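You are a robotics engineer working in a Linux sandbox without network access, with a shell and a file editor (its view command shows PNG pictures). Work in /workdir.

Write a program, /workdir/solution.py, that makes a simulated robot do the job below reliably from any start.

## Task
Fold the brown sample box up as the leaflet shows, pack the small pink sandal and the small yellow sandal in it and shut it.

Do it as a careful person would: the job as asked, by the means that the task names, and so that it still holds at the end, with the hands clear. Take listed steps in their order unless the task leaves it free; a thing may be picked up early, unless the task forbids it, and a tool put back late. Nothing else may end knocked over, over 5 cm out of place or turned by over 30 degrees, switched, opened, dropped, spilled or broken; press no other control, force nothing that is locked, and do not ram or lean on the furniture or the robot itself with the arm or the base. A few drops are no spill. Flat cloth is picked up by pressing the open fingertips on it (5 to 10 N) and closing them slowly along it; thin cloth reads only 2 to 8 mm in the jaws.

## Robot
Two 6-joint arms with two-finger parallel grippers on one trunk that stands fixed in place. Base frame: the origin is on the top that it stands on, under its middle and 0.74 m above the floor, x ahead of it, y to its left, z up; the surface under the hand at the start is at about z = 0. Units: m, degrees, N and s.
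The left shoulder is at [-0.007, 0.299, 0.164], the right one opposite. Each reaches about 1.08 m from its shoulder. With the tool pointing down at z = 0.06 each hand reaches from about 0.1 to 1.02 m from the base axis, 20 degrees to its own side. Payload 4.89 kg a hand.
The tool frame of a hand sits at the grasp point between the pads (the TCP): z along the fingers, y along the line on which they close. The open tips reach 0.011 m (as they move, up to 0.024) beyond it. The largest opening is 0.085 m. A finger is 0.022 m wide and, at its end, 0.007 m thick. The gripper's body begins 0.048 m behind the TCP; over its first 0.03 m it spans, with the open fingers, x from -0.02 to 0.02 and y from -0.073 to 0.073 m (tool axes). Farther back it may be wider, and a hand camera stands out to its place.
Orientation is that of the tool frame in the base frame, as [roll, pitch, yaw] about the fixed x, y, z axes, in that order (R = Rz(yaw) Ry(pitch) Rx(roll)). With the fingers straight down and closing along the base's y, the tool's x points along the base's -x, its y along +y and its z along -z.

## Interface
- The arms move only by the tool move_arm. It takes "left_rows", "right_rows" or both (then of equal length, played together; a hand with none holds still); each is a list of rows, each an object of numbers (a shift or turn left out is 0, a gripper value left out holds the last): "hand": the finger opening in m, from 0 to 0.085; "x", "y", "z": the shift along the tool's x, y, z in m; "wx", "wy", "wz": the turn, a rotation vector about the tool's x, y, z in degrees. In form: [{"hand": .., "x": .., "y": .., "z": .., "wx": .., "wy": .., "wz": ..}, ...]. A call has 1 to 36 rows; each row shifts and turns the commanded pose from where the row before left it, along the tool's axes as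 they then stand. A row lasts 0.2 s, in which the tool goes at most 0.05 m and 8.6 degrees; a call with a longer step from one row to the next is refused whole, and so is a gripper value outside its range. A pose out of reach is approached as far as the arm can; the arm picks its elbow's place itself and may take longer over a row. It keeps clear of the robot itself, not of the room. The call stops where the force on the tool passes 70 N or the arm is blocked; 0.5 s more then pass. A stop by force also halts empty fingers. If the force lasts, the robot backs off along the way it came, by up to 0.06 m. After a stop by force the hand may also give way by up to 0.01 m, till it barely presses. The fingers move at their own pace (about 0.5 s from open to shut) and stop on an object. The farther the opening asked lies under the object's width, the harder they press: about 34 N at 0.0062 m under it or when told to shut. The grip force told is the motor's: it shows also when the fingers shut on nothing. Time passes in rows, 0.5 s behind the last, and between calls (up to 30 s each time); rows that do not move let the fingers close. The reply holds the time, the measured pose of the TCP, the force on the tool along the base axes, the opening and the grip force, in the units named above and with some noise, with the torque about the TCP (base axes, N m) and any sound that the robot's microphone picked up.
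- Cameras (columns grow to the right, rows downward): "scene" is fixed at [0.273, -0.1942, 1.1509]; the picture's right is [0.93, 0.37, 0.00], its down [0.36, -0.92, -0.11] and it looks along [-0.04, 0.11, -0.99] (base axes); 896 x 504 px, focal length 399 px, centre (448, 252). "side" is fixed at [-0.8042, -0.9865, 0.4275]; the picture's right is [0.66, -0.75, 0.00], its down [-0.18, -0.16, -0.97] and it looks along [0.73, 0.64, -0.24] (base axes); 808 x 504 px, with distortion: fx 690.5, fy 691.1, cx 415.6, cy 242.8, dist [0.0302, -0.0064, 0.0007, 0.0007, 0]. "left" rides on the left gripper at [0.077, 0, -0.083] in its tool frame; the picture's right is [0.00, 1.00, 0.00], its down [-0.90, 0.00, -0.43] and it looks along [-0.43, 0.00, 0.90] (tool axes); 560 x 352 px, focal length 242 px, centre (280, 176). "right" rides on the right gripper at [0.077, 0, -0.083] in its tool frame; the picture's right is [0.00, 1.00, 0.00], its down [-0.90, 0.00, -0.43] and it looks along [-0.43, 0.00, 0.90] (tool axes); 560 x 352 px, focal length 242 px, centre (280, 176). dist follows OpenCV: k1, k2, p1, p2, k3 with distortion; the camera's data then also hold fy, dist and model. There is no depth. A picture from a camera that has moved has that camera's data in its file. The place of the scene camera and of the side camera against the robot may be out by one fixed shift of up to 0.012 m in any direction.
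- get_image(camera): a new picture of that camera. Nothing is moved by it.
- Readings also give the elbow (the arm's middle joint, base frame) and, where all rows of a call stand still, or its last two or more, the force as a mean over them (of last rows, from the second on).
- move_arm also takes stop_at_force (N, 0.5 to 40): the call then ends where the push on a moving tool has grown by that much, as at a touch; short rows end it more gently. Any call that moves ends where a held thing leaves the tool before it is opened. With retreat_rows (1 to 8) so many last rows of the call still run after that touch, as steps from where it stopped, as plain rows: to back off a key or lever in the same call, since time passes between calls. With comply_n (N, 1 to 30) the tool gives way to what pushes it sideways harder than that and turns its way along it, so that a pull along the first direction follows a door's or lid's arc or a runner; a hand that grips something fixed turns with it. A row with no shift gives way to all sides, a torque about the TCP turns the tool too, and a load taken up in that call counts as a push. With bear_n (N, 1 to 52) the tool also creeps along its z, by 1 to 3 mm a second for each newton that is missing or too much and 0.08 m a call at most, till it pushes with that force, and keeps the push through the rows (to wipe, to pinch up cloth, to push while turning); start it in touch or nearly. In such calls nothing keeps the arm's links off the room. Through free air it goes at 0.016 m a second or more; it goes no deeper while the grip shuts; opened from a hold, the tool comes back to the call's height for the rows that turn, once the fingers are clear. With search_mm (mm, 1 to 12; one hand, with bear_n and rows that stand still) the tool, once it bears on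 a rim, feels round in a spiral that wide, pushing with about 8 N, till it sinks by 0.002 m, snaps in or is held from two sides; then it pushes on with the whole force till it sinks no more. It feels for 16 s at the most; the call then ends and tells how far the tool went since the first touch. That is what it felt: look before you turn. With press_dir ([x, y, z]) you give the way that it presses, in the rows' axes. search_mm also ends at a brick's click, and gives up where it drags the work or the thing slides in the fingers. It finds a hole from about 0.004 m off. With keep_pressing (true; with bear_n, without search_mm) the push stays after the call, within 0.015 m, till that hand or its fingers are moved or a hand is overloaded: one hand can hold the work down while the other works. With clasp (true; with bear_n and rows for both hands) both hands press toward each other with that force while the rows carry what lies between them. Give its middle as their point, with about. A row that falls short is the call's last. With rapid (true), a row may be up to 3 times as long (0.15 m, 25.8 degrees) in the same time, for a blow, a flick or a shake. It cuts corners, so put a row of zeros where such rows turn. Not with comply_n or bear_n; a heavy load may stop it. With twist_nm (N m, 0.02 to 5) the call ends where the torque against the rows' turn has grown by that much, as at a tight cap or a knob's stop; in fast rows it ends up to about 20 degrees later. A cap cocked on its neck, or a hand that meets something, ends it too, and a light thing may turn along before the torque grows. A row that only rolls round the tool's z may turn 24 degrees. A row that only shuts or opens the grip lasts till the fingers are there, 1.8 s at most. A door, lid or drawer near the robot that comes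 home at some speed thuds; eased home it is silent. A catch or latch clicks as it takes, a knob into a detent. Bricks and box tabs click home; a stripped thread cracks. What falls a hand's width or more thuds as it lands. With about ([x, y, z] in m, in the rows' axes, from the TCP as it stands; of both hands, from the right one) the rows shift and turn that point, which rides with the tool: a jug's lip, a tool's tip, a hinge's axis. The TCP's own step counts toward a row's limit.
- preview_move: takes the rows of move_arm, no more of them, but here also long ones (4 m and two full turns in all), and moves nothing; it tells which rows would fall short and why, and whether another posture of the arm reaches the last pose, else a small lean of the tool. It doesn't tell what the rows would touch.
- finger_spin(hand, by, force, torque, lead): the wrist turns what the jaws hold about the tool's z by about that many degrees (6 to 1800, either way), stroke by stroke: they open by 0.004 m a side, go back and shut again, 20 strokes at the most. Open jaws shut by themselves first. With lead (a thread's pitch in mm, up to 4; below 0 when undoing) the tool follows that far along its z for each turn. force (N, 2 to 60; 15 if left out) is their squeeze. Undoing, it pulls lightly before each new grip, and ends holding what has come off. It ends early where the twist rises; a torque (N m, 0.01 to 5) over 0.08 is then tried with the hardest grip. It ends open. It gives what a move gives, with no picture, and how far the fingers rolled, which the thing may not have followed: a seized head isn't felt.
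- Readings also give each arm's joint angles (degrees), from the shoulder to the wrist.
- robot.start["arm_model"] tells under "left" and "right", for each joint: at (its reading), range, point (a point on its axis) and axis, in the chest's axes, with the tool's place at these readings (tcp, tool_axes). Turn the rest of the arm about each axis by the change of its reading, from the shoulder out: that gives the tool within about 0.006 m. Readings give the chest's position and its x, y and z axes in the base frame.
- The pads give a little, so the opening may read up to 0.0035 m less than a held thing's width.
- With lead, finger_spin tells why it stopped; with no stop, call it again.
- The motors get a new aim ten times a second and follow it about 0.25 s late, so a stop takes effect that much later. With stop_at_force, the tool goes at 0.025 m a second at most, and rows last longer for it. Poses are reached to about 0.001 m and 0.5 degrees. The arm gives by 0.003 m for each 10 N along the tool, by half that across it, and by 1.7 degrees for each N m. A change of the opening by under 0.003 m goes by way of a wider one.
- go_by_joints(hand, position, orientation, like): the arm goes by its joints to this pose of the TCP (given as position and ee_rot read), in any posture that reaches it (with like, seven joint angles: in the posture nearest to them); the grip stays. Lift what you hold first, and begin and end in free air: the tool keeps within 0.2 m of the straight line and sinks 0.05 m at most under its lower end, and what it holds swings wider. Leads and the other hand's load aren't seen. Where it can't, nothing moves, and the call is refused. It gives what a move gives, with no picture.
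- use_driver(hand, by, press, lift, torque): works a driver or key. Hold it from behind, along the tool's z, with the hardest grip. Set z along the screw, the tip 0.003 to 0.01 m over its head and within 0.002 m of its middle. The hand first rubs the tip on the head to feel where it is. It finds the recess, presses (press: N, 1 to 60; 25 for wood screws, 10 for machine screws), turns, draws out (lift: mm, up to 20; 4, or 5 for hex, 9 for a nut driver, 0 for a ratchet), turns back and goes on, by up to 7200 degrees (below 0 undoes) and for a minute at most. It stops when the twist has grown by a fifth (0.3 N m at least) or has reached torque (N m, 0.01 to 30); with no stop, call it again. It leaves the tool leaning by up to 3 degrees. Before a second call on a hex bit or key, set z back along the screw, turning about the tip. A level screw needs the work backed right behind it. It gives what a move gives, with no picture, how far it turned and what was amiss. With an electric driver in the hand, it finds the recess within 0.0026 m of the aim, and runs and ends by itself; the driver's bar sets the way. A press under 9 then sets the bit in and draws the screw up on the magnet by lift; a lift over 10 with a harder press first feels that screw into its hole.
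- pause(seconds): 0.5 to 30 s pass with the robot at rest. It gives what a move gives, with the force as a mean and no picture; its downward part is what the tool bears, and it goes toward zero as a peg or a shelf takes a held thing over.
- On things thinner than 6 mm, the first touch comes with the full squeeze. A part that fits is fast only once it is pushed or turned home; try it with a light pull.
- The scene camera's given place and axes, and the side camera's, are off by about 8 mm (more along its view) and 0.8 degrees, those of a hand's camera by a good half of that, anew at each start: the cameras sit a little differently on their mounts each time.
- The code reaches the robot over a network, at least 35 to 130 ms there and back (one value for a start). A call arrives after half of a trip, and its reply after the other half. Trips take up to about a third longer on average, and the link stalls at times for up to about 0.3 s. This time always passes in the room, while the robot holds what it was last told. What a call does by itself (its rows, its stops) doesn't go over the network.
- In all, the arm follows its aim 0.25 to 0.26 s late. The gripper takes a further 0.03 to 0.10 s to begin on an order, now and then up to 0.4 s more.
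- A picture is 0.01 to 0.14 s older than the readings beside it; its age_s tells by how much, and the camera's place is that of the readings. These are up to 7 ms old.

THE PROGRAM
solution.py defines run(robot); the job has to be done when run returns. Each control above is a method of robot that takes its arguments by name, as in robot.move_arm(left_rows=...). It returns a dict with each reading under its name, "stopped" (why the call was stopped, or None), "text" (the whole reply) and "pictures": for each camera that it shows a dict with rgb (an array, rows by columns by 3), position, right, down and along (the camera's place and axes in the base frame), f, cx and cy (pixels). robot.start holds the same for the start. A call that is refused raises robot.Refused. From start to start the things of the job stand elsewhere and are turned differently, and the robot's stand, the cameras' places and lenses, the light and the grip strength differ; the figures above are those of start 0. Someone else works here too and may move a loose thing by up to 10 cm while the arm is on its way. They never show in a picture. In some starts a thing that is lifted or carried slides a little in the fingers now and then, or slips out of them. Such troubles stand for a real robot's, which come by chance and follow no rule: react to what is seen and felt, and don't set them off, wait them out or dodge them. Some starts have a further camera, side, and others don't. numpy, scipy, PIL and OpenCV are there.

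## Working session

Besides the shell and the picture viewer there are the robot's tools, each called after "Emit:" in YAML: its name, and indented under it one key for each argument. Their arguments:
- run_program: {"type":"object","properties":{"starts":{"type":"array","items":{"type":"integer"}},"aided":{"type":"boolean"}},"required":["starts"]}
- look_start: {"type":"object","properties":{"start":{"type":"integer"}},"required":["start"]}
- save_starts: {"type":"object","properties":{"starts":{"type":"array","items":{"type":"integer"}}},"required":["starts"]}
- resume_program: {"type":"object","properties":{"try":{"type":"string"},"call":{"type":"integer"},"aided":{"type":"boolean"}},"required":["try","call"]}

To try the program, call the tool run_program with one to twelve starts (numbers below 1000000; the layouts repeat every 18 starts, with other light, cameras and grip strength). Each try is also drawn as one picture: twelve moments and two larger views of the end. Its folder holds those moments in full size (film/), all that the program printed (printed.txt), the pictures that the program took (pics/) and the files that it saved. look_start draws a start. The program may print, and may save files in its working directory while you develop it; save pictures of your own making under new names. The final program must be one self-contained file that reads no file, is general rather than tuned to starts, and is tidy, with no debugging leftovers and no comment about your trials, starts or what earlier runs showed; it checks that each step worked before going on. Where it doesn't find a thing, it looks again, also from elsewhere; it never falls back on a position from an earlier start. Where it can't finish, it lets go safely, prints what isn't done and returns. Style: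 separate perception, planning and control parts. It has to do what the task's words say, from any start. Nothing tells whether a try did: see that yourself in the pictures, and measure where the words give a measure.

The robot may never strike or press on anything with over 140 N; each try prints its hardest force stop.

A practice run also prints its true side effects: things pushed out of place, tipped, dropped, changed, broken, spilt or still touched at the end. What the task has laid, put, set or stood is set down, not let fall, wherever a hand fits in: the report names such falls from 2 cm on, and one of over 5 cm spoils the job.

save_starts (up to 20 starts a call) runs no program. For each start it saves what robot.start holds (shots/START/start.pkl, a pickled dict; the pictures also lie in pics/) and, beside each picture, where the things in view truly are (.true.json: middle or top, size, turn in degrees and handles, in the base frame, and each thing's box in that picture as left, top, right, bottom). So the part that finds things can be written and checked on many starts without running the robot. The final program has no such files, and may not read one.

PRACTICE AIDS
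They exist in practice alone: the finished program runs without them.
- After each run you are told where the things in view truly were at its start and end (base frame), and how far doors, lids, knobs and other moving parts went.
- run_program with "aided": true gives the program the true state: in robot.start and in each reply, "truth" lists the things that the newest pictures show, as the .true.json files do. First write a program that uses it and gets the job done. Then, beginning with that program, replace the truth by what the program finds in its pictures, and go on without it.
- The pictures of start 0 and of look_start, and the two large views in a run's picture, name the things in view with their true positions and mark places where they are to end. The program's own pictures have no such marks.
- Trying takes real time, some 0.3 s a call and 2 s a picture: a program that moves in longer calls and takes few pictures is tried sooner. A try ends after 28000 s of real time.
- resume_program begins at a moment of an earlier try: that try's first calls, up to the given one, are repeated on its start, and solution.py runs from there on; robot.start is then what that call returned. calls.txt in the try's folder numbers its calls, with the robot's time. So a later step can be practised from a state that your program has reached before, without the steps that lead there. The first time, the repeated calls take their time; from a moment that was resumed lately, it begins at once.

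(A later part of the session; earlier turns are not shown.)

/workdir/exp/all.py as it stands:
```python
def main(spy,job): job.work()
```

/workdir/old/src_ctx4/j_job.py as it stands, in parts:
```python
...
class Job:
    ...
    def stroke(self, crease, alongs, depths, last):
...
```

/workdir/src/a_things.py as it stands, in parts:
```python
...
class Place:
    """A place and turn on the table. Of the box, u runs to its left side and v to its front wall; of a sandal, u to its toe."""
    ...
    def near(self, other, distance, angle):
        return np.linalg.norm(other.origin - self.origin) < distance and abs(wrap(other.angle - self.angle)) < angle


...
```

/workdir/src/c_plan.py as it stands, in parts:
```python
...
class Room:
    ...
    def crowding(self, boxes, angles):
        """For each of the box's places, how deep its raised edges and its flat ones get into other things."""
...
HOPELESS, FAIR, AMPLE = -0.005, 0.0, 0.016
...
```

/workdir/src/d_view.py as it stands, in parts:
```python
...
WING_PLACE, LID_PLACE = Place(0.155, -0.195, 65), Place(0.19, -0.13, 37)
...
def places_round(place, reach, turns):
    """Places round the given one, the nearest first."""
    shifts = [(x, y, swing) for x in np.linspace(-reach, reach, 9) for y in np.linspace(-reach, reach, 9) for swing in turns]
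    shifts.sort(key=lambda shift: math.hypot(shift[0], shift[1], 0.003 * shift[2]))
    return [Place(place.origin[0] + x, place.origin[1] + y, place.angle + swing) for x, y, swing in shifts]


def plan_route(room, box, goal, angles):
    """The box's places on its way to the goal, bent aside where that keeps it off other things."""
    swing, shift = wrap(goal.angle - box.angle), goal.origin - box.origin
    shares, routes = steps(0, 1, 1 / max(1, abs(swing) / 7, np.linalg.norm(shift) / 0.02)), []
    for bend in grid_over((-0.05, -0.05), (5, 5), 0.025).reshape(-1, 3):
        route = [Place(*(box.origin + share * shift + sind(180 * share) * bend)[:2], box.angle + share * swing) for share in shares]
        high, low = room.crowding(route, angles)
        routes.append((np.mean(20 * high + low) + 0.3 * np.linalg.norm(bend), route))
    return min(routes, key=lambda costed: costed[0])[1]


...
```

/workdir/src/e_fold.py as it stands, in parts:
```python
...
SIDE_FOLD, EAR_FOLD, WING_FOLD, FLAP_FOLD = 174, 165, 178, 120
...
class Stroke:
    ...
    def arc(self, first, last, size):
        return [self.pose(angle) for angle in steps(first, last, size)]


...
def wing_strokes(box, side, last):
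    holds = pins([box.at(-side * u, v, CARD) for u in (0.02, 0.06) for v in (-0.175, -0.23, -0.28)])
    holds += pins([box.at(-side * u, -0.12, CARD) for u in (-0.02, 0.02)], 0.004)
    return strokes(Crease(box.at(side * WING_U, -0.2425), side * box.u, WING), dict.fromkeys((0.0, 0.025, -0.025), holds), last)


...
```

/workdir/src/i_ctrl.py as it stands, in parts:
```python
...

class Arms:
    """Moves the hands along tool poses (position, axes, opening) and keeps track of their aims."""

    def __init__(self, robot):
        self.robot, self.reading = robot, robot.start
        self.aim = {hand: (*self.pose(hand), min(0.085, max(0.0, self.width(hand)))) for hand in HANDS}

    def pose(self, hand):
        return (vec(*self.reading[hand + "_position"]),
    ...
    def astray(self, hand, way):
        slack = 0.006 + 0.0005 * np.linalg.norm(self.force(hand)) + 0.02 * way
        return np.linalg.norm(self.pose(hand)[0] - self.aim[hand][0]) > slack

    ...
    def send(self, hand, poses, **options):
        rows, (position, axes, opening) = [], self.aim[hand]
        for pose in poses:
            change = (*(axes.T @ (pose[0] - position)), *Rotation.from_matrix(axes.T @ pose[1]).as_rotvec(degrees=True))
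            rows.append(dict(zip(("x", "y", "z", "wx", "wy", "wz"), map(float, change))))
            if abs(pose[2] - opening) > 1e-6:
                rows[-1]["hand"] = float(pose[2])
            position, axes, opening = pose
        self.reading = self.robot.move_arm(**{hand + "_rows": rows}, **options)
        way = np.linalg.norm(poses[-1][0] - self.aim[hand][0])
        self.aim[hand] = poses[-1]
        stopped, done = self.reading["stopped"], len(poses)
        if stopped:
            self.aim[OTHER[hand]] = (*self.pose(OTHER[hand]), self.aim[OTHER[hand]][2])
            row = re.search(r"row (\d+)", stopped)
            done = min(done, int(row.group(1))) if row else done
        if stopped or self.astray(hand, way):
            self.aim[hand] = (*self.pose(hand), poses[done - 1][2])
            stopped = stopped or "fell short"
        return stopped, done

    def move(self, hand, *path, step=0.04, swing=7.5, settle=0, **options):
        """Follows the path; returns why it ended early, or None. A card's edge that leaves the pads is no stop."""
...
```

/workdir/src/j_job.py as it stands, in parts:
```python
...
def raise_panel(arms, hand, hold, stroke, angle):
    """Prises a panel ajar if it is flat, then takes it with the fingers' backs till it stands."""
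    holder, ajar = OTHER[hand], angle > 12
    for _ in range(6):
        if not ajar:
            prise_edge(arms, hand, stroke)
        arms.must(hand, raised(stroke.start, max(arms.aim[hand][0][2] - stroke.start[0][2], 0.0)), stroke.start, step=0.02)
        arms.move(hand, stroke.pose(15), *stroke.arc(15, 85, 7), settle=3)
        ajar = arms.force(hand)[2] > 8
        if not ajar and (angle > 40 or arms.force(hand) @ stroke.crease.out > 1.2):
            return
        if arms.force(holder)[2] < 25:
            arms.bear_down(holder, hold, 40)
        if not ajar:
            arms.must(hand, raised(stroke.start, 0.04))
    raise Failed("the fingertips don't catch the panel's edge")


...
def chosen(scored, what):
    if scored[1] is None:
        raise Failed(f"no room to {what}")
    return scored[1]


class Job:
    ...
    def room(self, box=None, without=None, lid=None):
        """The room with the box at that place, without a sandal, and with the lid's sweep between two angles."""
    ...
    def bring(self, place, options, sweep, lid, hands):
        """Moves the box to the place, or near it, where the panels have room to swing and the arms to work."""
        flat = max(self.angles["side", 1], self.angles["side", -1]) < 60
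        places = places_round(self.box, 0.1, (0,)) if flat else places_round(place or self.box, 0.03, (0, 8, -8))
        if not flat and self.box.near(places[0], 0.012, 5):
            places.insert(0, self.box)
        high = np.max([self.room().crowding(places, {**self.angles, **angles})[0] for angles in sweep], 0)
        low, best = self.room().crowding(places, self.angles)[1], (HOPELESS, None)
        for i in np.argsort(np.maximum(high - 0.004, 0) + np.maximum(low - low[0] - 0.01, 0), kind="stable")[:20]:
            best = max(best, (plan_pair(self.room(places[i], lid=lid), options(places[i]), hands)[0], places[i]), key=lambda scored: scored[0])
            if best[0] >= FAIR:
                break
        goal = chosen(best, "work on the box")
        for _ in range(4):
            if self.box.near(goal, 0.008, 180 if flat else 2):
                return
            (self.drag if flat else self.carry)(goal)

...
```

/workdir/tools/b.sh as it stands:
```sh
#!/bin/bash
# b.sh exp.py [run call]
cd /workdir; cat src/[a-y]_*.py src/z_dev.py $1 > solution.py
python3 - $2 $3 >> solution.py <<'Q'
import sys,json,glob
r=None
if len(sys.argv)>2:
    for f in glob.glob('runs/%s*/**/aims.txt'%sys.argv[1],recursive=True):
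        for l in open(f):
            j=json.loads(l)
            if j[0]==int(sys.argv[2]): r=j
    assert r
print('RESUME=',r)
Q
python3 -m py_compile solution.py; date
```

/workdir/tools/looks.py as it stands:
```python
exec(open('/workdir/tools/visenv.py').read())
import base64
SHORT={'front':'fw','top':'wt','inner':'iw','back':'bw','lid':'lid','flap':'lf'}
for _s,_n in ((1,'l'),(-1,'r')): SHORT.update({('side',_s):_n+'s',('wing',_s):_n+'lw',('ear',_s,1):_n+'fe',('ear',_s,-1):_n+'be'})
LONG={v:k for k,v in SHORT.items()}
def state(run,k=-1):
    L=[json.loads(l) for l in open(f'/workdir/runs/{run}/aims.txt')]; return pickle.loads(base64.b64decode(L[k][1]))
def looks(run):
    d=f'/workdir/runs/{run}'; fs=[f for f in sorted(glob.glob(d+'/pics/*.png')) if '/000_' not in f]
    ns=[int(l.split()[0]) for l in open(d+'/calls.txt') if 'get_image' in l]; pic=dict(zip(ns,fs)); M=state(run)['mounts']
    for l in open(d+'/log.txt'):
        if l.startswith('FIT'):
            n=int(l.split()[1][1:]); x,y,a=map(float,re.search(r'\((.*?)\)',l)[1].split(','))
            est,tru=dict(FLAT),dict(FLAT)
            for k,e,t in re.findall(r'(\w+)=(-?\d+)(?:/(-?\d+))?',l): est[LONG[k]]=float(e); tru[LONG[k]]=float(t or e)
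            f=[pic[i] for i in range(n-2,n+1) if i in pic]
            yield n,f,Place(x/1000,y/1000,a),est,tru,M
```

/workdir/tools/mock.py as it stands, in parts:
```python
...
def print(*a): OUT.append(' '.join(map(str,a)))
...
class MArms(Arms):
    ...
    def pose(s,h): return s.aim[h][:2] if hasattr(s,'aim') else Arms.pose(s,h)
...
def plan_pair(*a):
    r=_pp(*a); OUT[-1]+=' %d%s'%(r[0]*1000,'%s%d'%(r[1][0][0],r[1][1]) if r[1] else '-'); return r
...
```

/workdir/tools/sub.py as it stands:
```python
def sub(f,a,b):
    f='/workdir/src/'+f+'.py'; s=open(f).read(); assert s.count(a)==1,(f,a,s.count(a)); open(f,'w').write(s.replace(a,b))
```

```bash
cd /workdir; grep -n "STEP" runs/087_start47/log.txt | cut -c1-150; cat > /tmp/f3.py <<'E'
exec(open('/workdir/tools/looks.py').read())
L=[json.loads(l) for l in open('/workdir/runs/087_start47/aims.txt')]
k=[i for i,l in enumerate(L) if l[0]==253][0]
st=state('087_start47',k)
print([(np.round(h[0]*1000),np.round(h[1]*1000),round(h[2]*1000)) for h in st['heaps']], st['sandals'], st['box'])
class J(Job):
    def __init__(s): pass
j=J(); vars(j).update(st); j.box=Place(*j.box); j.sandals={c:Place(*p) for c,p in j.sandals.items()}
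places=places_round(WING_PLACE,0.03,(0,8,-8))
crease=('wing',-1); last=WING_FOLD
sweep=[{crease:a} for a in (14,45,90,last-30)]
high=np.max([j.room().crowding(places,{**j.angles,**a})[0] for a in sweep],0)
low=j.room().crowding(places,j.angles)[1]
key=np.maximum(high-0.004,0)+np.maximum(low-low[0]-0.01,0)
import time
for n,i in enumerate(np.argsort(key,kind='stable')[:90]):
    t=time.time(); s=plan_pair(j.room(places[i]),wing_strokes(places[i],-1,last))
    print(n,i,np.round(places[i].origin[:2]*1000),places[i].angle,'high %.1f low %.1f key %.1f'%(high[i]*1000,low[i]*1000,key[i]*1000),round(s[0]*1000,1),s[1],'%.2f'%(time.time()-t))
print(high[0],low[0])
E
python3 /tmp/f3.py
```

```text
1:STEP find the box #0 t0 14:24:05 None None
12:STEP fold the left side up #23 t43 14:24:37 (179,-222,13.8) [0.2 0.7 0.1]
45:STEP fold the right side up #56 t104 14:25:30 (178,-222,13.7) [-0.8 1.2 0.0]
72:STEP turn an ear in #86 t152 14:26:19 (203,-136,28.7) [-0.9 0.7 17.3]
89:STEP turn an ear in #104 t186 14:26:46 (204,-136,28.8) [-0.3 0.5 0.1]
107:STEP turn an ear in #123 t227 14:27:16 (202,-135,28.8) [0.1 1.5 -0.0]
124:STEP turn an ear in #141 t256 14:27:41 (202,-138,28.3) [-0.4 1.4 -0.8]
147:STEP roll the front wall in #167 t303 14:28:22 (158,-131,-3.6) [-0.1 0.2 0.3]
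179:STEP fold the left wing #200 t360 14:29:05 (160,-134,-3.4) [0.6 1.0 0.5]
207:STEP fold the flap #231 t411 14:29:47 (153,-196,45.4) [-0.7 1.0 0.0]
228:STEP fold the right wing #253 t446 14:30:22 (152,-196,45.5) [-2.0 0.9 0.2]
297:STEP fold the right wing #305 t513 14:31:23 (125,-218,65.0) [-0.5 0.7 0.2]
339:STEP fold the right wing #329 t553 14:32:09 (125,-219,65.0) [-1.1 0.5 0.2]
365:STEP fold the right wing #334 t568 14:32:33 (124,-218,65.0) [-0.9 1.4 0.2]
389:STEP fold the right wing #337 t568 14:32:59 (124,-218,65.0) [-0.9 1.8 0.2]
[(array([370., 370., -16.]), array([370., 370., -16.]), 166), (array([ 430., -720.,    0.]), array([ 430., -720.,    5.]), 145), (array([ 460., -720.,    0.]), array([ 460., -720.,    5.]), 145), (array([ 490., -720.,    0.]), array([ 490., -720.,    5.]), 145), (array([ 520., -720.,    0.]), array([ 520., -720.,    5.]), 145), (array([ 550., -720.,    0.]), array([ 550., -720.,    6.]), 144), (array([ 590., -720.,    0.]), array([ 590., -720.,   15.]), 135), (array([330., 320.,   0.]), array([330., 320.,  15.]), 135), (array([ 620., -720.,    0.]), array([ 620., -720.,   15.]), 135), (array([ 620., -270.,    0.]), array([ 620., -270.,   15.]), 135), (array([ 620., -410.,    0.]), array([ 620., -410.,   23.]), 127), (array([ 620., -310.,    0.]), array([ 620., -310.,   23.]), 127), (array([ 620., -380.,    0.]), array([ 620., -380.,   25.]), 125), (array([ 620., -350.,    0.]), array([ 620., -350.,   25.]), 125), (array([ 590., -220.,    0.]), array([ 590., -220.,   45.]), 105), (array([420., -10.,   0.]), array([420., -10.,  56.]), 93), (array([460., 300.,   0.]), array([460., 300.,  51.]), 84), (array([ 360., -650.,    0.]), array([ 360., -650.,   45.]), 75), (array([ 570., -480.,    0.]), array([ 570., -480.,   41.]), 68), (array([ 170.,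 -720.,    0.]), array([ 170., -720.,   39.]), 65), (array([260., 250.,   0.]), array([260., 250.,  39.]), 65), (array([480.,   0.,   0.]), array([480.,   0.,  35.]), 58), (array([390.,  50.,   0.]), array([390.,  50.,  33.]), 55), (array([450., -70.,   0.]), array([450., -70.,  32.]), 53), (array([610., 370.,   0.]), array([610., 370.,  15.]), 25), (array([210., 200.,   0.]), array([210., 200.,   9.]), 15), (array([530., 240.,   0.]), array([530., 240.,   9.]), 15), (array([560., 370.,   0.]), array([560., 370.,   9.]), 15), (array([580., 370.,   0.]), array([580., 370.,   9.]), 15)] {'yellow': (0.07400000000000001, 0.135, -150.0), 'pink': (0.04300000000000001, 0.202, -177.0)} (0.1519361018650919, -0.1958026139479626, 45.49702991647749)
0 64 [ 140. -195.] 57.0 high -0.0 low -0.0 key 0.0 -5.0 None 0.66
1 72 [ 140. -202.] 57.0 high -0.0 low -0.0 key 0.0 -5.0 None 0.03
2 74 [ 140. -188.] 57.0 high 1.0 low -0.0 key 0.0 -5.0 None 0.60
3 76 [ 148. -210.] 57.0 high 3.5 low -0.0 key 0.0 -5.0 None 0.03
4 87 [ 125. -195.] 65.0 high 0.8 low -0.0 key 0.0 -4.7 ('right', 5, np.int64(433)) 1.31
5 91 [ 125. -202.] 65.0 high 1.1 low -0.0 key 0.0 -4.3 ('right', 5, np.int64(433)) 1.48
6 92 [ 125. -188.] 65.0 high 0.2 low -0.0 key 0.0 -4.9 ('right', 5, np.int64(442)) 1.57
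7 104 [ 140. -210.] 57.0 high -0.0 low -0.0 key 0.0 -5.0 None 0.03
8 106 [ 140. -180.] 57.0 high 2.1 low -0.0 key 0.0 -5.0 None 0.79
9 112 [ 132. -195.] 57.0 high -0.0 low -0.0 key 0.0 -5.0 None 0.04
10 119 [ 125. -210.] 65.0 high 1.0 low -0.0 key 0.0 -3.7 ('right', 5, np.int64(433)) 1.38
11 120 [ 125. -180.] 65.0 high 1.7 low -0.0 key 0.0 -4.9 ('right', 5, np.int64(442)) 1.65
12 128 [ 132. -202.] 57.0 high -0.0 low -0.0 key 0.0 -5.0 None 0.03
13 130 [ 132. -188.] 57.0 high -0.0 low -0.0 key 0.0 -5.0 None 0.68
14 132 [ 148. -218.] 57.0 high 2.8 low -0.0 key 0.0 -5.0 None 0.04
15 144 [ 132. -210.] 57.0 high -0.0 low -0.0 key 0.0 -5.0 None 0.04
16 146 [ 132. -180.] 57.0 high -0.0 low -0.0 key 0.0 -5.0 None 0.67
17 148 [ 140. -218.] 57.0 high -0.0 low -0.0 key 0.0 -5.0 None 0.03
18 150 [ 140. -173.] 57.0 high 3.0 low -0.0 key 0.0 -5.0 None 0.87
19 159 [ 125. -218.] 65.0 high 0.5 low -0.0 key 0.0 -3.0 ('right', 5, np.int64(433)) 1.37
20 160 [ 125. -173.] 65.0 high 2.9 low -0.0 key 0.0 -4.7 ('right', 5, np.int64(442)) 1.61
21 168 [ 125. -195.] 57.0 high -0.0 low -0.0 key 0.0 -5.0 None 0.03
22 176 [ 125. -202.] 57.0 high -0.0 low -0.0 key 0.0 -5.0 None 0.03
23 178 [ 125. -188.] 57.0 high -0.0 low -0.0 key 0.0 -5.0 None 0.62
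24 180 [ 148. -225.] 57.0 high 2.1 low -0.0 key 0.0 -5.0 None 0.03
25 192 [ 132. -218.] 57.0 high -0.0 low -0.0 key 0.0 -5.0 None 0.03
26 194 [ 132. -173.] 57.0 high -0.0 low -0.0 key 0.0 -5.0 None 0.83
27 200 [ 125. -210.] 57.0 high -0.0 low -0.0 key 0.0 -5.0 None 0.03
28 202 [ 125. -180.] 57.0 high -0.0 low -0.0 key 0.0 -5.0 None 0.64
29 204 [ 140. -225.] 57.0 high -0.0 low -0.0 key 0.0 -5.0 None 0.03
30 206 [ 140. -165.] 57.0 high 3.4 low -0.0 key 0.0 -5.0 None 0.78
31 215 [ 125. -225.] 65.0 high -0.0 low -0.0 key 0.0 -2.1 ('right', 5, np.int64(433)) 0.72
32 216 [ 125. -165.] 65.0 high 3.8 low -0.0 key 0.0 -4.4 ('right', 5, np.int64(442)) 1.58
33 220 [ 125. -218.] 57.0 high -0.0 low -0.0 key 0.0 -5.0 None 0.03
34 222 [ 125. -173.] 57.0 high -0.0 low -0.0 key 0.0 -5.0 None 0.76
35 224 [ 132. -225.] 57.0 high -0.0 low -0.0 key 0.0 -5.0 None 0.04
36 226 [ 132. -165.] 57.0 high -0.0 low -0.0 key 0.0 -5.0 None 0.79
37 236 [ 125. -225.] 57.0 high 3.5 low -0.0 key 0.0 -5.0 None 0.04
38 238 [ 125. -165.] 57.0 high -0.0 low -0.0 key 0.0 -5.0 None 0.69
39 48 [ 148. -202.] 57.0 high 5.0 low -0.0 key 1.0 -5.0 None 0.82
40 237 [ 125. -165.] 73.0 high 5.1 low -0.0 key 1.1 19.2 ('right', 5, np.int64(971)) 1.64
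41 40 [ 148. -195.] 57.0 high 6.7 low -0.0 key 2.7 -5.0 None 0.63
42 221 [ 125. -173.] 73.0 high 7.0 low -0.0 key 3.0 18.8 ('right', 5, np.int64(442)) 1.42
43 161 [ 132. -225.] 65.0 high 7.0 low -0.0 key 3.0 3.9 ('right', 5, np.int64(433)) 0.58
44 30 [ 132. -188.] 65.0 high 7.6 low -0.0 key 3.6 1.1 ('right', 5, np.int64(442)) 1.17
45 99 [ 132. -218.] 65.0 high 7.8 low -0.0 key 3.8 3.0 ('right', 5, np.int64(433)) 1.08
46 235 [ 125. -225.] 73.0 high 7.9 low -0.0 key 3.9 18.0 ('right', 5, np.int64(433)) 0.78
47 25 [ 132. -195.] 65.0 high 8.2 low -0.0 key 4.2 1.3 ('right', 5, np.int64(433)) 1.08
48 50 [ 148. -188.] 57.0 high 8.2 low -0.0 key 4.2 -5.0 None 0.78
49 55 [ 132. -210.] 65.0 high 8.3 low -0.0 key 4.3 2.2 ('right', 5, np.int64(433)) 0.88
50 29 [ 132. -202.] 65.0 high 8.4 low -0.0 key 4.4 1.7 ('right', 5, np.int64(433)) 1.08
51 201 [ 125. -180.] 73.0 high 8.5 low -0.0 key 4.5 18.4 ('right', 5, np.int64(442)) 1.47
52 56 [ 132. -180.] 65.0 high 9.0 low -0.0 key 5.0 1.1 ('right', 5, np.int64(442)) 1.34
53 219 [ 125. -218.] 73.0 high 9.1 low -0.0 key 5.1 17.9 ('right', 5, np.int64(433)) 1.24
54 78 [ 148. -180.] 57.0 high 9.4 low -0.0 key 5.4 -5.0 None 0.68
55 177 [ 125. -188.] 73.0 high 9.5 low -0.0 key 5.5 18.2 ('right', 5, np.int64(442)) 1.63
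56 170 [ 155. -225.] 57.0 high 9.5 low 0.3 key 5.5 -1.9 ('right', 5, np.int64(433)) 0.57
57 199 [ 125. -210.] 73.0 high 9.9 low -0.0 key 5.9 17.8 ('right', 5, np.int64(442)) 1.35
58 167 [ 125. -195.] 73.0 high 10.0 low -0.0 key 6.0 18.0 ('right', 5, np.int64(442)) 1.45
59 114 [ 155. -218.] 57.0 high 10.1 low 2.1 key 6.1 -3.3 ('right', 5, np.int64(433)) 0.68
60 175 [ 125. -202.] 73.0 high 10.2 low -0.0 key 6.2 17.9 ('right', 5, np.int64(442)) 1.29
61 134 [ 148. -173.] 57.0 high 10.3 low -0.0 key 6.3 -5.0 None 0.82
62 100 [ 132. -173.] 65.0 high 10.4 low -0.0 key 6.4 1.2 ('right', 5, np.int64(442)) 1.70
63 182 [ 148. -165.] 57.0 high 10.8 low -0.0 key 6.8 -5.0 None 0.92
64 66 [ 155. -210.] 57.0 high 10.9 low 3.5 key 6.9 -4.6 ('right', 5, np.int64(433)) 0.82
65 162 [ 132. -165.] 65.0 high 11.3 low -0.0 key 7.3 1.6 ('right', 5, np.int64(442)) 1.58
66 42 [ 155. -202.] 57.0 high 12.1 low 4.6 key 8.1 -5.0 None 0.60
67 225 [ 132. -165.] 73.0 high 12.3 low -0.0 key 8.3 22.3 ('right', 5, np.int64(979)) 1.23
68 38 [ 155. -195.] 57.0 high 13.9 low 5.3 key 9.9 -5.0 None 0.50
69 121 [ 140. -225.] 65.0 high 14.3 low -0.0 key 10.3 10.0 ('right', 5, np.int64(433)) 0.49
70 193 [ 132. -173.] 73.0 high 14.3 low -0.0 key 10.3 21.4 ('right', 5, np.int64(979)) 1.20
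71 14 [ 140. -188.] 65.0 high 14.8 low -0.0 key 10.8 7.1 ('right', 5, np.int64(442)) 1.07
72 57 [ 140. -218.] 65.0 high 15.1 low -0.0 key 11.1 9.0 ('right', 5, np.int64(433)) 0.87
73 223 [ 132. -225.] 73.0 high 15.3 low -0.0 key 11.3 21.1 ('right', 5, np.int64(433)) 0.97
74 44 [ 155. -188.] 57.0 high 15.4 low 5.7 key 11.4 -5.0 None 0.60
75 9 [ 140. -195.] 65.0 high 15.5 low -0.0 key 11.5 7.4 ('right', 5, np.int64(442)) 0.98
76 21 [ 140. -210.] 65.0 high 15.6 low -0.0 key 11.6 8.3 ('right', 5, np.int64(433)) 0.91
77 13 [ 140. -202.] 65.0 high 15.7 low -0.0 key 11.7 7.7 ('right', 5, np.int64(433)) 0.84
78 145 [ 132. -180.] 73.0 high 15.8 low -0.0 key 11.8 21.2 ('right', 5, np.int64(971)) 1.00
79 22 [ 140. -180.] 65.0 high 16.4 low -0.0 key 12.4 7.1 ('right', 5, np.int64(442)) 1.24
80 191 [ 132. -218.] 73.0 high 16.5 low -0.0 key 12.5 20.9 ('right', 5, np.int64(442)) 1.23
81 68 [ 155. -180.] 57.0 high 16.7 low 5.7 key 12.7 -5.0 None 0.67
82 184 [ 162. -225.] 57.0 high 16.9 low 7.6 key 12.9 4.0 ('right', 5, np.int64(433)) 0.47
83 129 [ 132. -188.] 73.0 high 16.9 low -0.0 key 12.9 21.2 ('right', 5, np.int64(442)) 1.19
84 143 [ 132. -210.] 73.0 high 17.3 low -0.0 key 13.3 20.9 ('right', 5, np.int64(442)) 1.12
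85 136 [ 162. -218.] 57.0 high 17.5 low 9.4 key 13.5 2.5 ('right', 5, np.int64(433)) 0.52
86 111 [ 132. -195.] 73.0 high 17.5 low -0.0 key 13.5 21.0 ('right', 5, np.int64(442)) 1.13
87 116 [ 155. -173.] 57.0 high 17.6 low 5.3 key 13.6 -5.0 None 0.56
88 127 [ 132. -202.] 73.0 high 17.7 low -0.0 key 13.7 20.9 ('right', 5, np.int64(442)) 0.81
89 58 [ 140. -173.] 65.0 high 17.8 low -0.0 key 13.8 7.3 ('right', 5, np.int64(442)) 0.86
0.030058112049729968 0.013428364018824815
```

```bash
cd /workdir; sed -n 228,300p runs/087_start47/log.txt | grep -v "^pair" | cut -c1-260; grep -h "^pair" runs/08[67]*/log.txt | awk '{print $2}' | sort -n | uniq -c
```

```text
STEP fold the right wing #253 t446 14:30:22 (152,-196,45.5) [-2.0 0.9 0.2]
 #254 reach l 18 [457 242 297] F [0 0 0] w0.0 [ 2 -1] 0   
 #255 reach r 13 [117  -2 110] F [0 0 0] w70.3 [ 2 -1] 0   
FIT #258 t464 (155,-194,45.3) [1.5 -0.2 0.1] 155 0 [0.8 0.8 0.1]  fw=90/90 wt=85/82 iw=95/98 lf=63/63 ls=91/90 llw=93/92 lfe=90/90 lbe=94/93 rs=88/89 rfe=91/90 rbe=93/93 0.3s
 #259 carry r 2 [116  -1  51] F [0 0 0] w70.6 [-2  0] 0   
 #260 carry r 5 [101   0  50] F [ 0 -1  0] w2.9 [0 0] 0  ls=91 
 #261 carry r 4 [101   0  50] F [0 0 0] w2.9 [ 0 -1] 0   
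 #262 carry r 6 [117  -1 120] F [0 1 0] w70.0 [ 0 -1] 0   
 #263 reach r 11 [-160 -267  114] F [-1  0 -1] w0.0 [ 0 -1] 0   
 #264 reach l 21 [  76 -163  109] F [0 0 0] w0.0 [ 0 -1] 0   
FIT #267 t479 (123,-218,65.3) [-1.2 2.6 0.3] 241 1 [0.8 0.4 0.1]  fw=90/90 wt=85/82 iw=95/98 lf=64/63 ls=91/91 llw=93/92 lfe=90/90 lbe=94/93 rs=88/89 rfe=91/90 rbe=93/93 0.3s
 #268 pin l 2 [  55 -176   34] F [0 1 0] w0.0 [ 1 -3] 0   
 #269 pin l 3 [  56 -176   28] F [ 3  1 14] w0.0 [ 1 -3] 0   
 #270 pin l 2 [  56 -175   27] F [ 7  8 37] w0.0 [ 1 -3] 0   
 #271 prise_edge r 5 [-161 -268   32] F [ 0 -1  1] w0.0 [ 1 -3] 0   
 #272 prise_edge r 3 [-162 -268   31] F [0 0 0] w0.0 [ 1 -3] 0    right hand out of reach, approached as far as the arm can: row 1 (row 1: the arm would meet the robot's body; short by 0.003 m and 0.0 degrees)
 #273 raise_panel r 2 [-160 -267   30] F [-0.   0.3  0.1] w0.0 [ 1 -3] 0   
 #274 raise_panel r 14 [-160 -267   30] F [-0.7 -0.3 -0.5] w0.0 [ 1 -3] 0    right hand out of reach, approached as far as the arm can: row 1 (row 1: the arm would meet the robot's body; short by 0.005 m and 4.0 degrees)
 #275 raise_panel r 1 [-160 -267   69] F [-0.1 -0.6 -1.3] w0.0 [ 1 -3] 0   
 #276 prise_edge r 3 [-160 -266   32] F [0 0 0] w0.0 [ 1 -3] 0   
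 #277 prise_edge r 3 [-160 -267   30] F [-1  0  0] w0.0 [ 1 -3] 0    right hand out of reach, approached as far as the arm can: row 2 (row 2: the arm would meet the robot's body; short by 0.004 m and 0.0 degrees)
 #278 raise_panel r 2 [-160 -268   31] F [0.2 0.8 0.4] w0.0 [ 1 -3] 0   
 #279 raise_panel r 14 [-160 -268   30] F [-0.  -0.2 -0.3] w0.0 [ 1 -3] 0    right hand out of reach, approached as far as the arm can: row 1 (row 1: the arm would meet the robot's body; short by 0.005 m and 4.0 degrees)
 #280 raise_panel r 1 [-159 -268   70] F [-0.8  0.2  0.1] w0.0 [ 1 -3] 0   
 #281 prise_edge r 3 [-159 -266   34] F [0 0 0] w0.0 [ 1 -3] 0    right hand out of reach, approached as far as the arm can: row 1 (row 1: the arm would meet the robot's body; short by 0.004 m and 0.0 degrees)
 #282 prise_edge r 4 [-159 -266   32] F [0 0 0] w0.0 [ 1 -3] 0    right hand out of reach, approached as far as the arm can: row 2 (row 2: the arm would meet the robot's body; short by 0.003 m and 0.0 degrees)
 #283 raise_panel r 2 [-161 -268   31] F [-0.2  0.5 -0.1] w0.0 [ 1 -3] 0   
 #284 raise_panel r 14 [-161 -268   31] F [ 0.7  0.3 -0.6] w0.0 [ 1 -3] 0    right hand out of reach, approached as far as the arm can: row 1 (row 1: the arm would meet the robot's body; short by 0.005 m and 4.0 degrees)
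 #285 raise_panel r 1 [-160 -267   69] F [-0.3  0.4  0.9] w0.0 [ 1 -3] 0   
 #286 prise_edge r 3 [-161 -267   32] F [ 0 -1  1] w0.0 [ 1 -3] 0   
 #287 prise_edge r 3 [-160 -267   30] F [-1 -1  1] w0.0 [ 1 -3] 0    right hand out of reach, approached as far as the arm can: row 2 (row 2: the arm would meet the robot's body; short by 0.003 m and 0.0 degrees)
 #288 raise_panel r 2 [-160 -268   30] F [ 0.4 -0.  -0.1] w0.0 [ 1 -3] 0   
 #289 raise_panel r 14 [-158 -268   29] F [-0.4 -0.8 -0.1] w0.0 [ 1 -3] 0  ls=90  right hand out of reach, approached as far as the arm can: row 1 (row 1: the arm would meet the robot's body; short by 0.003 m and 3.0 degrees)
 #290 raise_panel r 2 [-161 -267   70] F [-0.1  0.3 -0.7] w0.0 [ 1 -3] 0   
 #291 prise_edge r 3 [-161 -268   32] F [0 0 1] w0.0 [ 1 -3] 0   
 #292 prise_edge r 3 [-161 -268   31] F [0 1 0] w0.0 [ 1 -3] 0    right hand out of reach, approached as far as the arm can: row 2 (row 2: the arm would meet the robot's body; short by 0.004 m and 0.0 degrees)
 #293 raise_panel r 2 [-160 -267   30] F [-0.3 -0.3  0.2] w0.0 [ 1 -3] 0   
 #294 raise_panel r 14 [-160 -268   30] F [-0.7  0.9  0.4] w0.0 [ 1 -3] 0    right hand out of reach, approached as far as the arm can: row 1 (row 1: the arm would meet the robot's body; short by 0.005 m and 4.0 degrees)
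 #295 raise_panel r 1 [-160 -267   71] F [0.  0.1 0.4] w0.0 [ 1 -3] 0   
 #296 prise_edge r 3 [-159 -267   32] F [0 1 0] w0.0 [ 1 -3] 0   
 #297 prise_edge r 3 [-159 -267   32] F [ 0 -1 -1] w0.0 [ 1 -3] 0    right hand out of reach, approached as far as the arm can: row 1 (row 1: the arm would meet the robot's body; short by 0.004 m and 0.0 degrees)
 #298 raise_panel r 2 [-161 -268   30] F [-0.1  0.5  0.6] w0.0 [ 1 -3] 0   
 #299 raise_panel r 14 [-161 -267   30] F [-0.2  0.   0.7] w0.0 [ 1 -3] 0    right hand out of reach, approached as far as the arm can: row 1 (row 1: the arm would meet the robot's body; short by 0.005 m and 4.0 degrees)
 #300 raise_panel r 1 [-160 -265   70] F [-0.  -0.7 -0.9] w0.0 [ 1 -3] 0   
PRINT Trouble with the step 'fold the right wing': the fingertips don't catch the panel's edge
 #301 let_go r 3 [-160 -267  151] F [ 1 -1  0] w0.0 [ 1 -3] 0   
 #302 let_go l 4 [  55 -176  133] F [-1  0  1] w0.0 [ 1 -3] 0   
FIT #305 t513 (125,-218,65.0) [-0.5 0.7 0.2] 286 0 [0.6 0.4 0.1]  fw=87/90 wt=85/82 iw=95/98 lf=63/63 ls=91/90 llw=93/92 lfe=90/90 lbe=94/93 rs=88/89 rfe=91/90 rbe=93/93 0.9s
STEP fold the right wing #305 t513 14:31:23 (125,-218,65.0) [-0.5 0.7 0.2]
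     90 -0.005
     10 -0.004
      7 -0.003
      1 -0.0
     11 0.001
     19 0.002
     28 0.004
      2 0.006
     34 0.007
     15 0.009
     14 0.01
      7 0.011
     16 0.012
     18 0.013
      6 0.014
     10 0.015
     14 0.016
     47 0.017
      5 0.018
     11 0.019
     15 0.02
      4 0.021
      4 0.022
      2 0.024
     10 0.025
      2 0.026
      2 0.027
     14 0.028
      6 0.029
     40 0.03
```

View /workdir/shots/11/pics/000_scene.png

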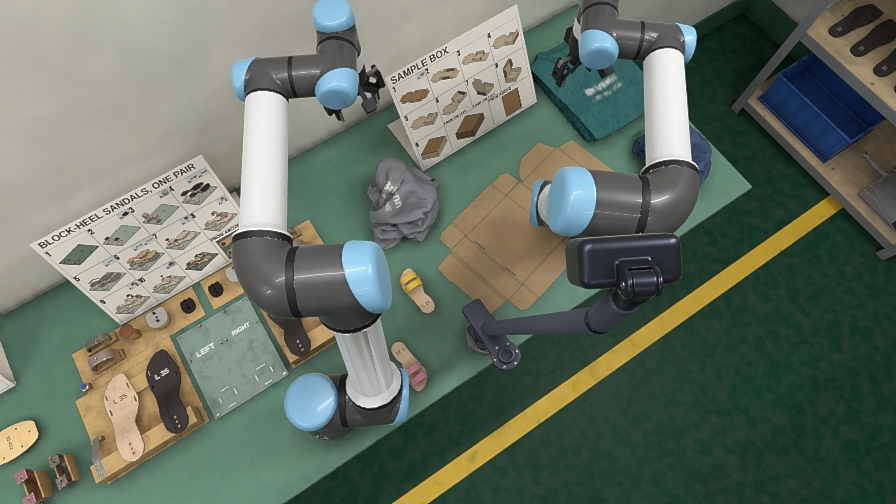

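```bash
cd /workdir; grep -H "out of reach" runs/0[678]*/log.txt | grep -v 087_start47 | sed -E 's/ F \[.*(left|right) hand out of reach, approached as far as the arm can//' | cut -c1-220 | head -40; for r in runs/08[67]*; do echo $r; grep -E "^STEP|^pair" $r/log.txt | awk '/^STEP/{if(s)printf "%s[%d]:%s ", s, n, l; s=$3 $4 $5; n=0; l=""} /^pair/{n++; l=$2} END{print s,l}' | sed 's/the//g;s/#[0-9]*//g'; done
```

```text
runs/063_start0/log.txt:  NOTE #28 ["left hand out of reach, approached as far as the arm can: row 4 (row 4: the arm would meet the robot's body; short by 0.014 m and 1.0 degrees)"] [([0.0366, 0.0627, 0.1357], [0.0, -0.1
runs/063_start0/log.txt:  NOTE #29 ["left hand out of reach, approached as far as the arm can: row 1 (row 1: the arm would meet the robot's body; short by 0.042 m and 2.0 degrees)"] [([0.0365, 0.0631, 0.1358], [0.9, 0.3,
runs/063_start0/log.txt:  NOTE #30 ["left hand out of reach, approached as far as the arm can: row 1 (row 1: the arm would meet the robot's body; short by 0.044 m and 2.0 degrees)"] [([0.0365, 0.0631, 0.1358], [-1.5, -0.
runs/072_start24/log.txt: #165 reach l 15 [108 -86 229]: row 6 (row 6: the arm would meet the other arm; short by 0.026 m and 1.0 degrees)
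runs/075_start20/log.txt: #177 reach l 15 [105 -79 233]: row 6 (row 6: the arm would meet the other arm; short by 0.016 m and 2.0 degrees)
runs/075_start20/log.txt: #178 let_go r 3 [ 109 -370   93]: row 1 (row 1: the arm would meet the other arm; short by 0.01 m and 0.0 degrees)
runs/075_start26/log.txt: #189 reach l 15 [102 -68 249]: row 7 (row 7: the arm would meet the other arm; short by 0.047 m and 5.0 degrees)
runs/075_start26/log.txt: #190 let_go r 3 [ 110 -368   97]: row 1 (row 1: the arm would meet the other arm; short by 0.006 m and 0.0 degrees)
runs/075_start27/log.txt: #169 reach l 14 [ 89 -63 218]: row 5 (row 5: the arm would meet the other arm; short by 0.011 m and 0.0 degrees)
runs/075_start27/log.txt: #170 let_go r 3 [ 109 -368   95]: row 1 (row 1: the arm would meet the other arm; short by 0.009 m and 0.0 degrees)
runs/075_start28/log.txt: #160 reach l 15 [109 -76 242]: row 6 (row 6: the arm would meet the other arm; short by 0.014 m and 1.0 degrees)
runs/075_start28/log.txt: #161 let_go r 3 [ 109 -370   97]: row 1 (row 1: the arm would meet the other arm; short by 0.006 m and 0.0 degrees)
runs/086_start18
box[0]: leftside[2]:0.018 rightside[2]:0.009 anearin[2]:0.03 anearin[2]:0.03 anearin[2]:0.013 anearin[2]:0.001 frontwall[2]:0.015 leftwing[2]:0.017 flap[2]:0.019 rightwing[2]:0.007 backwall[2]:0.007 pinksandal[0]: yellowsandal[0]: lid 0.004
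runs/086_start23
box[0]: blankclear[0]: blankclear[0]: blankclear[0]: blankclear[0]: blankclear 
runs/086_start31
box[0]: blankclear[0]: leftside[2]:0.016 rightside[2]:0.009 anearin[2]:0.03 anearin[2]:0.028 anearin[2]:0.015 anearin[2]:0.001 frontwall[2]:0.012 leftwing[2]:0.017 flap[2]:0.02 rightwing[2]:0.017 backwall[2]:0.007 pinksandal[0]: yellowsandal[0]: lid 0.004
runs/086_start32
box[0]: leftside[2]:0.025 rightside[2]:0.01 anearin[2]:0.03 anearin[2]:0.03 anearin[2]:0.014 anearin[2]:0.001 frontwall[2]:0.016 leftwing[2]:0.017 flap[2]:0.02 rightwing[2]:0.017 backwall[2]:0.007 pinksandal[0]: pinksandal[0]: yellowsandal[0]: lid 0.004
runs/086_start33
box[0]: leftside[2]:0.02 rightside[2]:0.01 anearin[2]:0.03 anearin[2]:0.028 anearin[2]:0.012 anearin[2]:0.001 frontwall[2]:0.009 leftwing[2]:0.017 flap[2]:0.019 rightwing[2]:0.013 backwall[2]:0.007 pinksandal[0]: yellowsandal[0]: lid 0.004
runs/086_start34
box[0]: leftside[2]:0.017 rightside[2]:0.01 anearin[2]:0.03 anearin[2]:0.028 anearin[2]:0.014 anearin[2]:0.002 frontwall[2]:0.006 leftwing[2]:0.017 flap[2]:0.028 rightwing[2]:0.017 backwall[2]:0.007 pinksandal[0]: yellowsandal[0]: lid 0.004
runs/086_start35
box[0]: blankclear[0]: leftside[2]:0.022 rightside[2]:0.009 anearin[2]:0.03 anearin[2]:0.03 anearin[2]:0.012 anearin[2]:0.002 frontwall[2]:0.016 leftwing[2]:0.017 flap[2]:0.019 rightwing[2]:0.017 backwall[2]:0.007 pinksandal[0]: yellowsandal[0]: lid 0.004
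runs/086_start37
box[0]: leftside[2]:0.017 rightside[2]:0.01 anearin[2]:0.022 anearin[2]:0.03 anearin[2]:0.012 anearin[2]:0.002 frontwall[2]:0.015 leftwing[2]:0.017 flap[2]:0.019 rightwing[2]:0.017 backwall[2]:0.007 pinksandal[0]: yellowsandal[0]: lid 0.004
runs/087_start39
box[0]: leftside[2]:0.025 rightside[2]:0.01 anearin[2]:0.03 anearin[2]:0.03 anearin[2]:0.016 anearin[2]:0.002 frontwall[2]:0.015 leftwing[2]:0.017 flap[2]:0.02 rightwing[2]:0.017 backwall[2]:0.007 pinksandal[0]: yellowsandal[0]: lid 0.004
runs/087_start40
box[0]: leftside[2]:0.025 rightside[2]:0.009 anearin[2]:0.03 anearin[2]:0.03 anearin[2]:0.012 anearin[2]:0.001 frontwall[2]:0.014 leftwing[2]:0.017 flap[2]:0.019 rightwing[2]:0.013 backwall[2]:0.007 pinksandal[0]: yellowsandal[0]: lid 0.004
runs/087_start41
box[0]: blankclear[0]: leftside[2]:0.025 rightside[2]:0.01 anearin[2]:0.03 anearin[2]:0.03 anearin[2]:0.028 anearin[2]:0.013 anearin[2]:0.002 frontwall[2]:0.01 leftwing[2]:0.017 flap[2]:0.02 rightwing[2]:0.007 backwall[0]: backwall[2]:0.007 pinksandal[0]: yellowsandal[0]: lid 0.004
runs/087_start42
box[0]: blankclear[0]: leftside[5]:0.01 rightside[2]:0.011 anearin[2]:0.03 anearin[2]:0.03 anearin[2]:0.013 anearin[2]:0.002 frontwall[2]:0.016 leftwing[2]:0.017 flap[0]: flap[2]:0.028 rightwing[2]:0.017 backwall[2]:0.007 pinksandal[0]: yellowsandal[0]: yellowsandal[0]: lid 0.004
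runs/087_start45
box[0]: leftside[2]:0.02 rightside[2]:0.009 anearin[2]:0.029 anearin[2]:0.026 anearin[2]:0.013 anearin[2]:0.002 frontwall[2]:0.007 leftwing[2]:0.017 flap[2]:0.02 rightwing[2]:0.013 backwall[2]:0.007 pinksandal[0]: yellowsandal[0]: lid 0.004
runs/087_start47
box[0]: leftside[2]:0.019 rightside[2]:0.01 anearin[2]:0.027 anearin[2]:0.029 anearin[2]:0.013 anearin[2]:0.002 frontwall[2]:0.015 leftwing[2]:0.024 flap[2]:0.018 rightwing[21]:-0.003 rightwing[21]:-0.003 rightwing[21]:-0.005 rightwing[21]:-0.005 rightwing -0.005
runs/087_start48
box[0]: leftside[2]:0.025 rightside[2]:0.009 anearin[2]:0.021 anearin[2]:0.03 anearin[2]:0.012 anearin[2]:0.002 frontwall[2]:0.016 leftwing[2]:0.017 flap[2]:0.021 rightwing[2]:0.017 backwall[2]:0.007 pinksandal[0]: yellowsandal[0]: lid 0.004
runs/087_start49
box[0]: blankclear[0]: leftside[2]:0.016 rightside[2]:0.011 anearin[2]:0.03 anearin[2]:0.029 anearin[2]:0.012 anearin[2]:0.002 frontwall[2]:0.012 leftwing[2]:0.017 flap[2]:0.028 rightwing[2]:0.013 backwall[2]:0.007 pinksandal[0]: yellowsandal[0]: lid 0.004
```

```bash
cd /workdir; cat > /tmp/e.py <<'E'
exec(open('/workdir/tools/sub.py').read())
sub('j_job','''        low, best = self.room().crowding(places, self.angles)[1], (HOPELESS, None)
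        for i in np.argsort(np.maximum(high - 0.004, 0) + np.maximum(low - low[0] - 0.01, 0), kind="stable")[:20]:
            best = max(best, (plan_pair(self.room(places[i], lid=lid), options(places[i]), hands)[0], places[i]), key=lambda scored: scored[0])
            if best[0] >= FAIR:
                break
        goal = chosen(best, "work on the box")
''','''        low = self.room().crowding(places, self.angles)[1]
        goal = chosen(plan_place(places, np.maximum(high - 0.004, 0) + np.maximum(low - low[0] - 0.01, 0),
                                 lambda box: plan_pair(self.room(box, lid=lid), options(box), hands)[0],
                                 AMPLE / 2 if self.tried[:-1] else FAIR), "work on the box")
''')
sub('d_view','''def plan_route(room''','''def plan_place(places, crowding, margin_at, enough):
    """The least crowded of the places that leaves the arms enough margin, else the best compromise; returns its score and the place."""
    best, tested = (-1.0, None), []
    for i in np.argsort(crowding, kind="stable"):
        if len(tested) < 25 and not any(places[i].near(other, 0.016, 1) for other in tested):
            margin = margin_at(places[i])
            if margin > HOPELESS:
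                score = min(margin, AMPLE / 2) + 5 * min(margin, FAIR) - 0.5 * crowding[i]
                best = max(best, (score, places[i]), key=lambda scored: scored[0])
            if margin >= (AMPLE / 2 if tested else enough):
                break
            tested.append(places[i])
    return best


def plan_route(room''')
sub('i_ctrl','''        if stopped or self.astray(hand, way):
''','''        elif OUT_OF_REACH in self.reading["text"]:
            stopped = OUT_OF_REACH
        if stopped or self.astray(hand, way):
''')
sub('i_ctrl','''class Arms:''','''OUT_OF_REACH = "out of reach"


class Arms:''')
sub('j_job','''        arms.move(hand, stroke.pose(15), *stroke.arc(15, 85, 7), settle=3)
''','''        if arms.move(hand, stroke.pose(15), *stroke.arc(15, 85, 7), settle=3) == OUT_OF_REACH:
            break
''')
E
python3 /tmp/e.py; tools/b.sh exp/all.py 087_start47 253; (python3 tools/mock.py > /tmp/mock.txt 2>&1 &) ; head -30 tools/mock.py
```

```text
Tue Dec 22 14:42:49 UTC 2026
exec(open('/workdir/tools/visenv.py').read())
import traceback
OUT=[]
def print(*a): OUT.append(' '.join(map(str,a)))
fmt=lambda p:p and '(%.0f,%.0f,%.0f)'%(*p.origin[:2]*1000,p.angle)
class Rob:
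    class Refused(Exception): pass
    def __init__(s,st): s.start=st
    def pause(s,**k): pass
class MArms(Arms):
    rows=0; calls=0
    def pose(s,h): return s.aim[h][:2] if hasattr(s,'aim') else Arms.pose(s,h)
    def width(s,h): return 0.085 if not hasattr(s,'aim') else {0.0:0.003,0.004:0.01,0.01:0.052}.get(s.aim[h][2],s.aim[h][2])
    def force(s,h): return vec(0,0,50*(s.aim[h][2]==0))
    def send(s,h,poses,**o):
        s.rows+=len(poses); s.calls+=1; s.aim[h]=poses[-1]; s.reading={'text':'click click','stopped':None}
        if not Postures.along(h,poses).reached.all(): print('  UNREACHED',h,traceback.extract_stack()[-4].name)
        return None,len(poses)
def raise_panel(arms,hand,hold,stroke,angle): arms.must(hand,stroke.start,*stroke.arc(15,85,7))
rng=np.random.default_rng(0)
class MJob(Job):
    def views(s,*c): return [None]
    def look(s):
        s.angles.update(s.guesses[0]); s.guesses=[{}]; s.box=Place(*(s.box.origin[:2]+rng.normal(0,0.0012,2)),s.box.angle+rng.normal(0,0.4))
    def survey(s):
        s.box=start_box(s.s); t=s.box.at(0.02,0.02)
        for hand in HANDS[::-1]:
            s.arms.reach(s.room(), {OTHER[hand]: RESTS[OTHER[hand]][-1]})
            for d,y in ((0.36,180),(0.3,-90),(0.27,0)): s.peer(t,d,y,(hand,))
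        s.peer(vec(0.16,0.14,0),0.34,0,('left',))
```

Emit:
resume_program:
  try: "087_start47"
  call: 253
  aided: true

```text
start 47: the program ran to its end; ended at 653 s after 123 calls; force stops 0; side effects: none; picture: runs/088_start47/film.png
truly, at the start (base frame, m): brown sample box middle [0.179, -0.223, 0.002], turned -166.0 degrees; small pink sandal middle [0.042, 0.202, 0.015], turned -178.0 degrees; brown sample box inside top [0.18, -0.225, 0.003], turned -166.0 degrees; small yellow sandal middle [0.196, 0.082, 0.015], turned 2.0 degrees; grey t-shirt middle [0.43, -0.019, 0.047]; box leaflet middle [0.596, -0.331, 0.133], turned -88.0 degrees; brown sample box left front ear middle [0.28, -0.083, 0.002], turned to -0.0 degrees (shut 90.0, open 0.0); jewel stud middle [0.438, 0.234, 0.022], turned 0.0 degrees; brown sample box left lid wing middle [0.35, -0.418, 0.002], turned to 0.0 degrees (shut 90.0, open 0.0); brown sample box left side middle [0.306, -0.192, 0.002], turned to 0.0 degrees (shut 90.0, open 0.0); folded teal t-shirt middle [0.467, -0.724, 0.029], turned -89.0 degrees; bent shank middle [0.257, 0.212, 0.035], turned 0.0 degrees; tall silver strap middle [0.47, 0.302, 0.034], turned 0.0 degrees; brown sample box lid flap middle [0.258, -0.546, 0.002], turned to 0.0 degrees (shut 90.0, open 0.0); folded teal t-shirt middle [0.484, -0.719, 0.009], turned -91.0 degrees; low glitter strap middle [0.524, 0.302, 0.025], turned 0.0 degrees
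truly, at the end (base frame, m): brown sample box middle [0.192, -0.129, 0.002], turned -142.0 degrees; small pink sandal middle [0.22, -0.105, 0.018], turned 126.0 degrees; brown sample box inside top [0.193, -0.13, 0.003], turned -142.0 degrees; small yellow sandal middle [0.167, -0.149, 0.018], turned 128.0 degrees; brown sample box lid middle [0.196, -0.134, 0.058], turned to 93.1 degrees (shut 90.0, open 0.0); brown sample box back wall middle [0.246, -0.198, 0.031], turned to 87.9 degrees (shut 90.0, open 0.0); brown sample box left back ear middle [0.3, -0.151, 0.03], turned to 89.5 degrees (shut 90.0, open 0.0); brown sample box left lid wing middle [0.271, -0.072, 0.035], turned to 90.1 degrees (shut 90.0, open 0.0); brown sample box right back ear middle [0.186, -0.239, 0.031], turned to 89.7 degrees (shut 90.0, open 0.0); brown sample box left side middle [0.272, -0.067, 0.031], turned to 90.3 degrees (shut 90.0, open 0.0); brown sample box wall top middle [0.141, -0.063, 0.06], turned to 82.9 degrees (shut 90.0, open 0.0); brown sample box right lid wing middle [0.119, -0.191, 0.035], turned to 92.0 degrees (shut 90.0, open 0.0); brown sample box right side middle [0.112, -0.191, 0.031], turned to 89.4 degrees (shut 90.0, open 0.0); brown sample box lid flap middle [0.146, -0.069, 0.032], turned to 86.8 degrees (shut 90.0, open 0.0); brown sample box inner wall middle [0.143, -0.066, 0.032], turned to 96.3 degrees (shut 90.0, open 0.0); brown sample box front wall middle [0.139, -0.06, 0.031], turned to 89.6 degrees (shut 90.0, open 0.0)
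truly, parts that move: brown sample box left front ear turns from 90 (shut) to 0 (open) degrees: -0 at the start, -78.4 to 160.6 on the way, 89.6 at the end; brown sample box left lid wing turns from 90 (shut) to 0 (open) degrees: 0 at the start, 0 to 172 on the way, 90.1 at the end; brown sample box left side turns from 90 (shut) to 0 (open) degrees: 0 at the start, 0 to 161.3 on the way, 90.3 at the end; brown sample box lid flap turns from 90 (shut) to 0 (open) degrees: 0 at the start, -0.1 to 122.1 on the way, 86.8 at the end; brown sample box front wall turns from 90 (shut) to 0 (open) degrees: -0 at the start, -5.4 to 90.5 on the way, 89.6 at the end; brown sample box wall top turns from 90 (shut) to 0 (open) degrees: -0 at the start, -0.5 to 83 on the way, 82.9 at the end; brown sample box back wall turns from 90 (shut) to 0 (open) degrees: -0 at the start, -4.8 to 90.5 on the way, 87.9 at the end; brown sample box inner wall turns from 90 (shut) to 0 (open) degrees: -0 at the start, -0 to 126.1 on the way, 96.3 at the end
```

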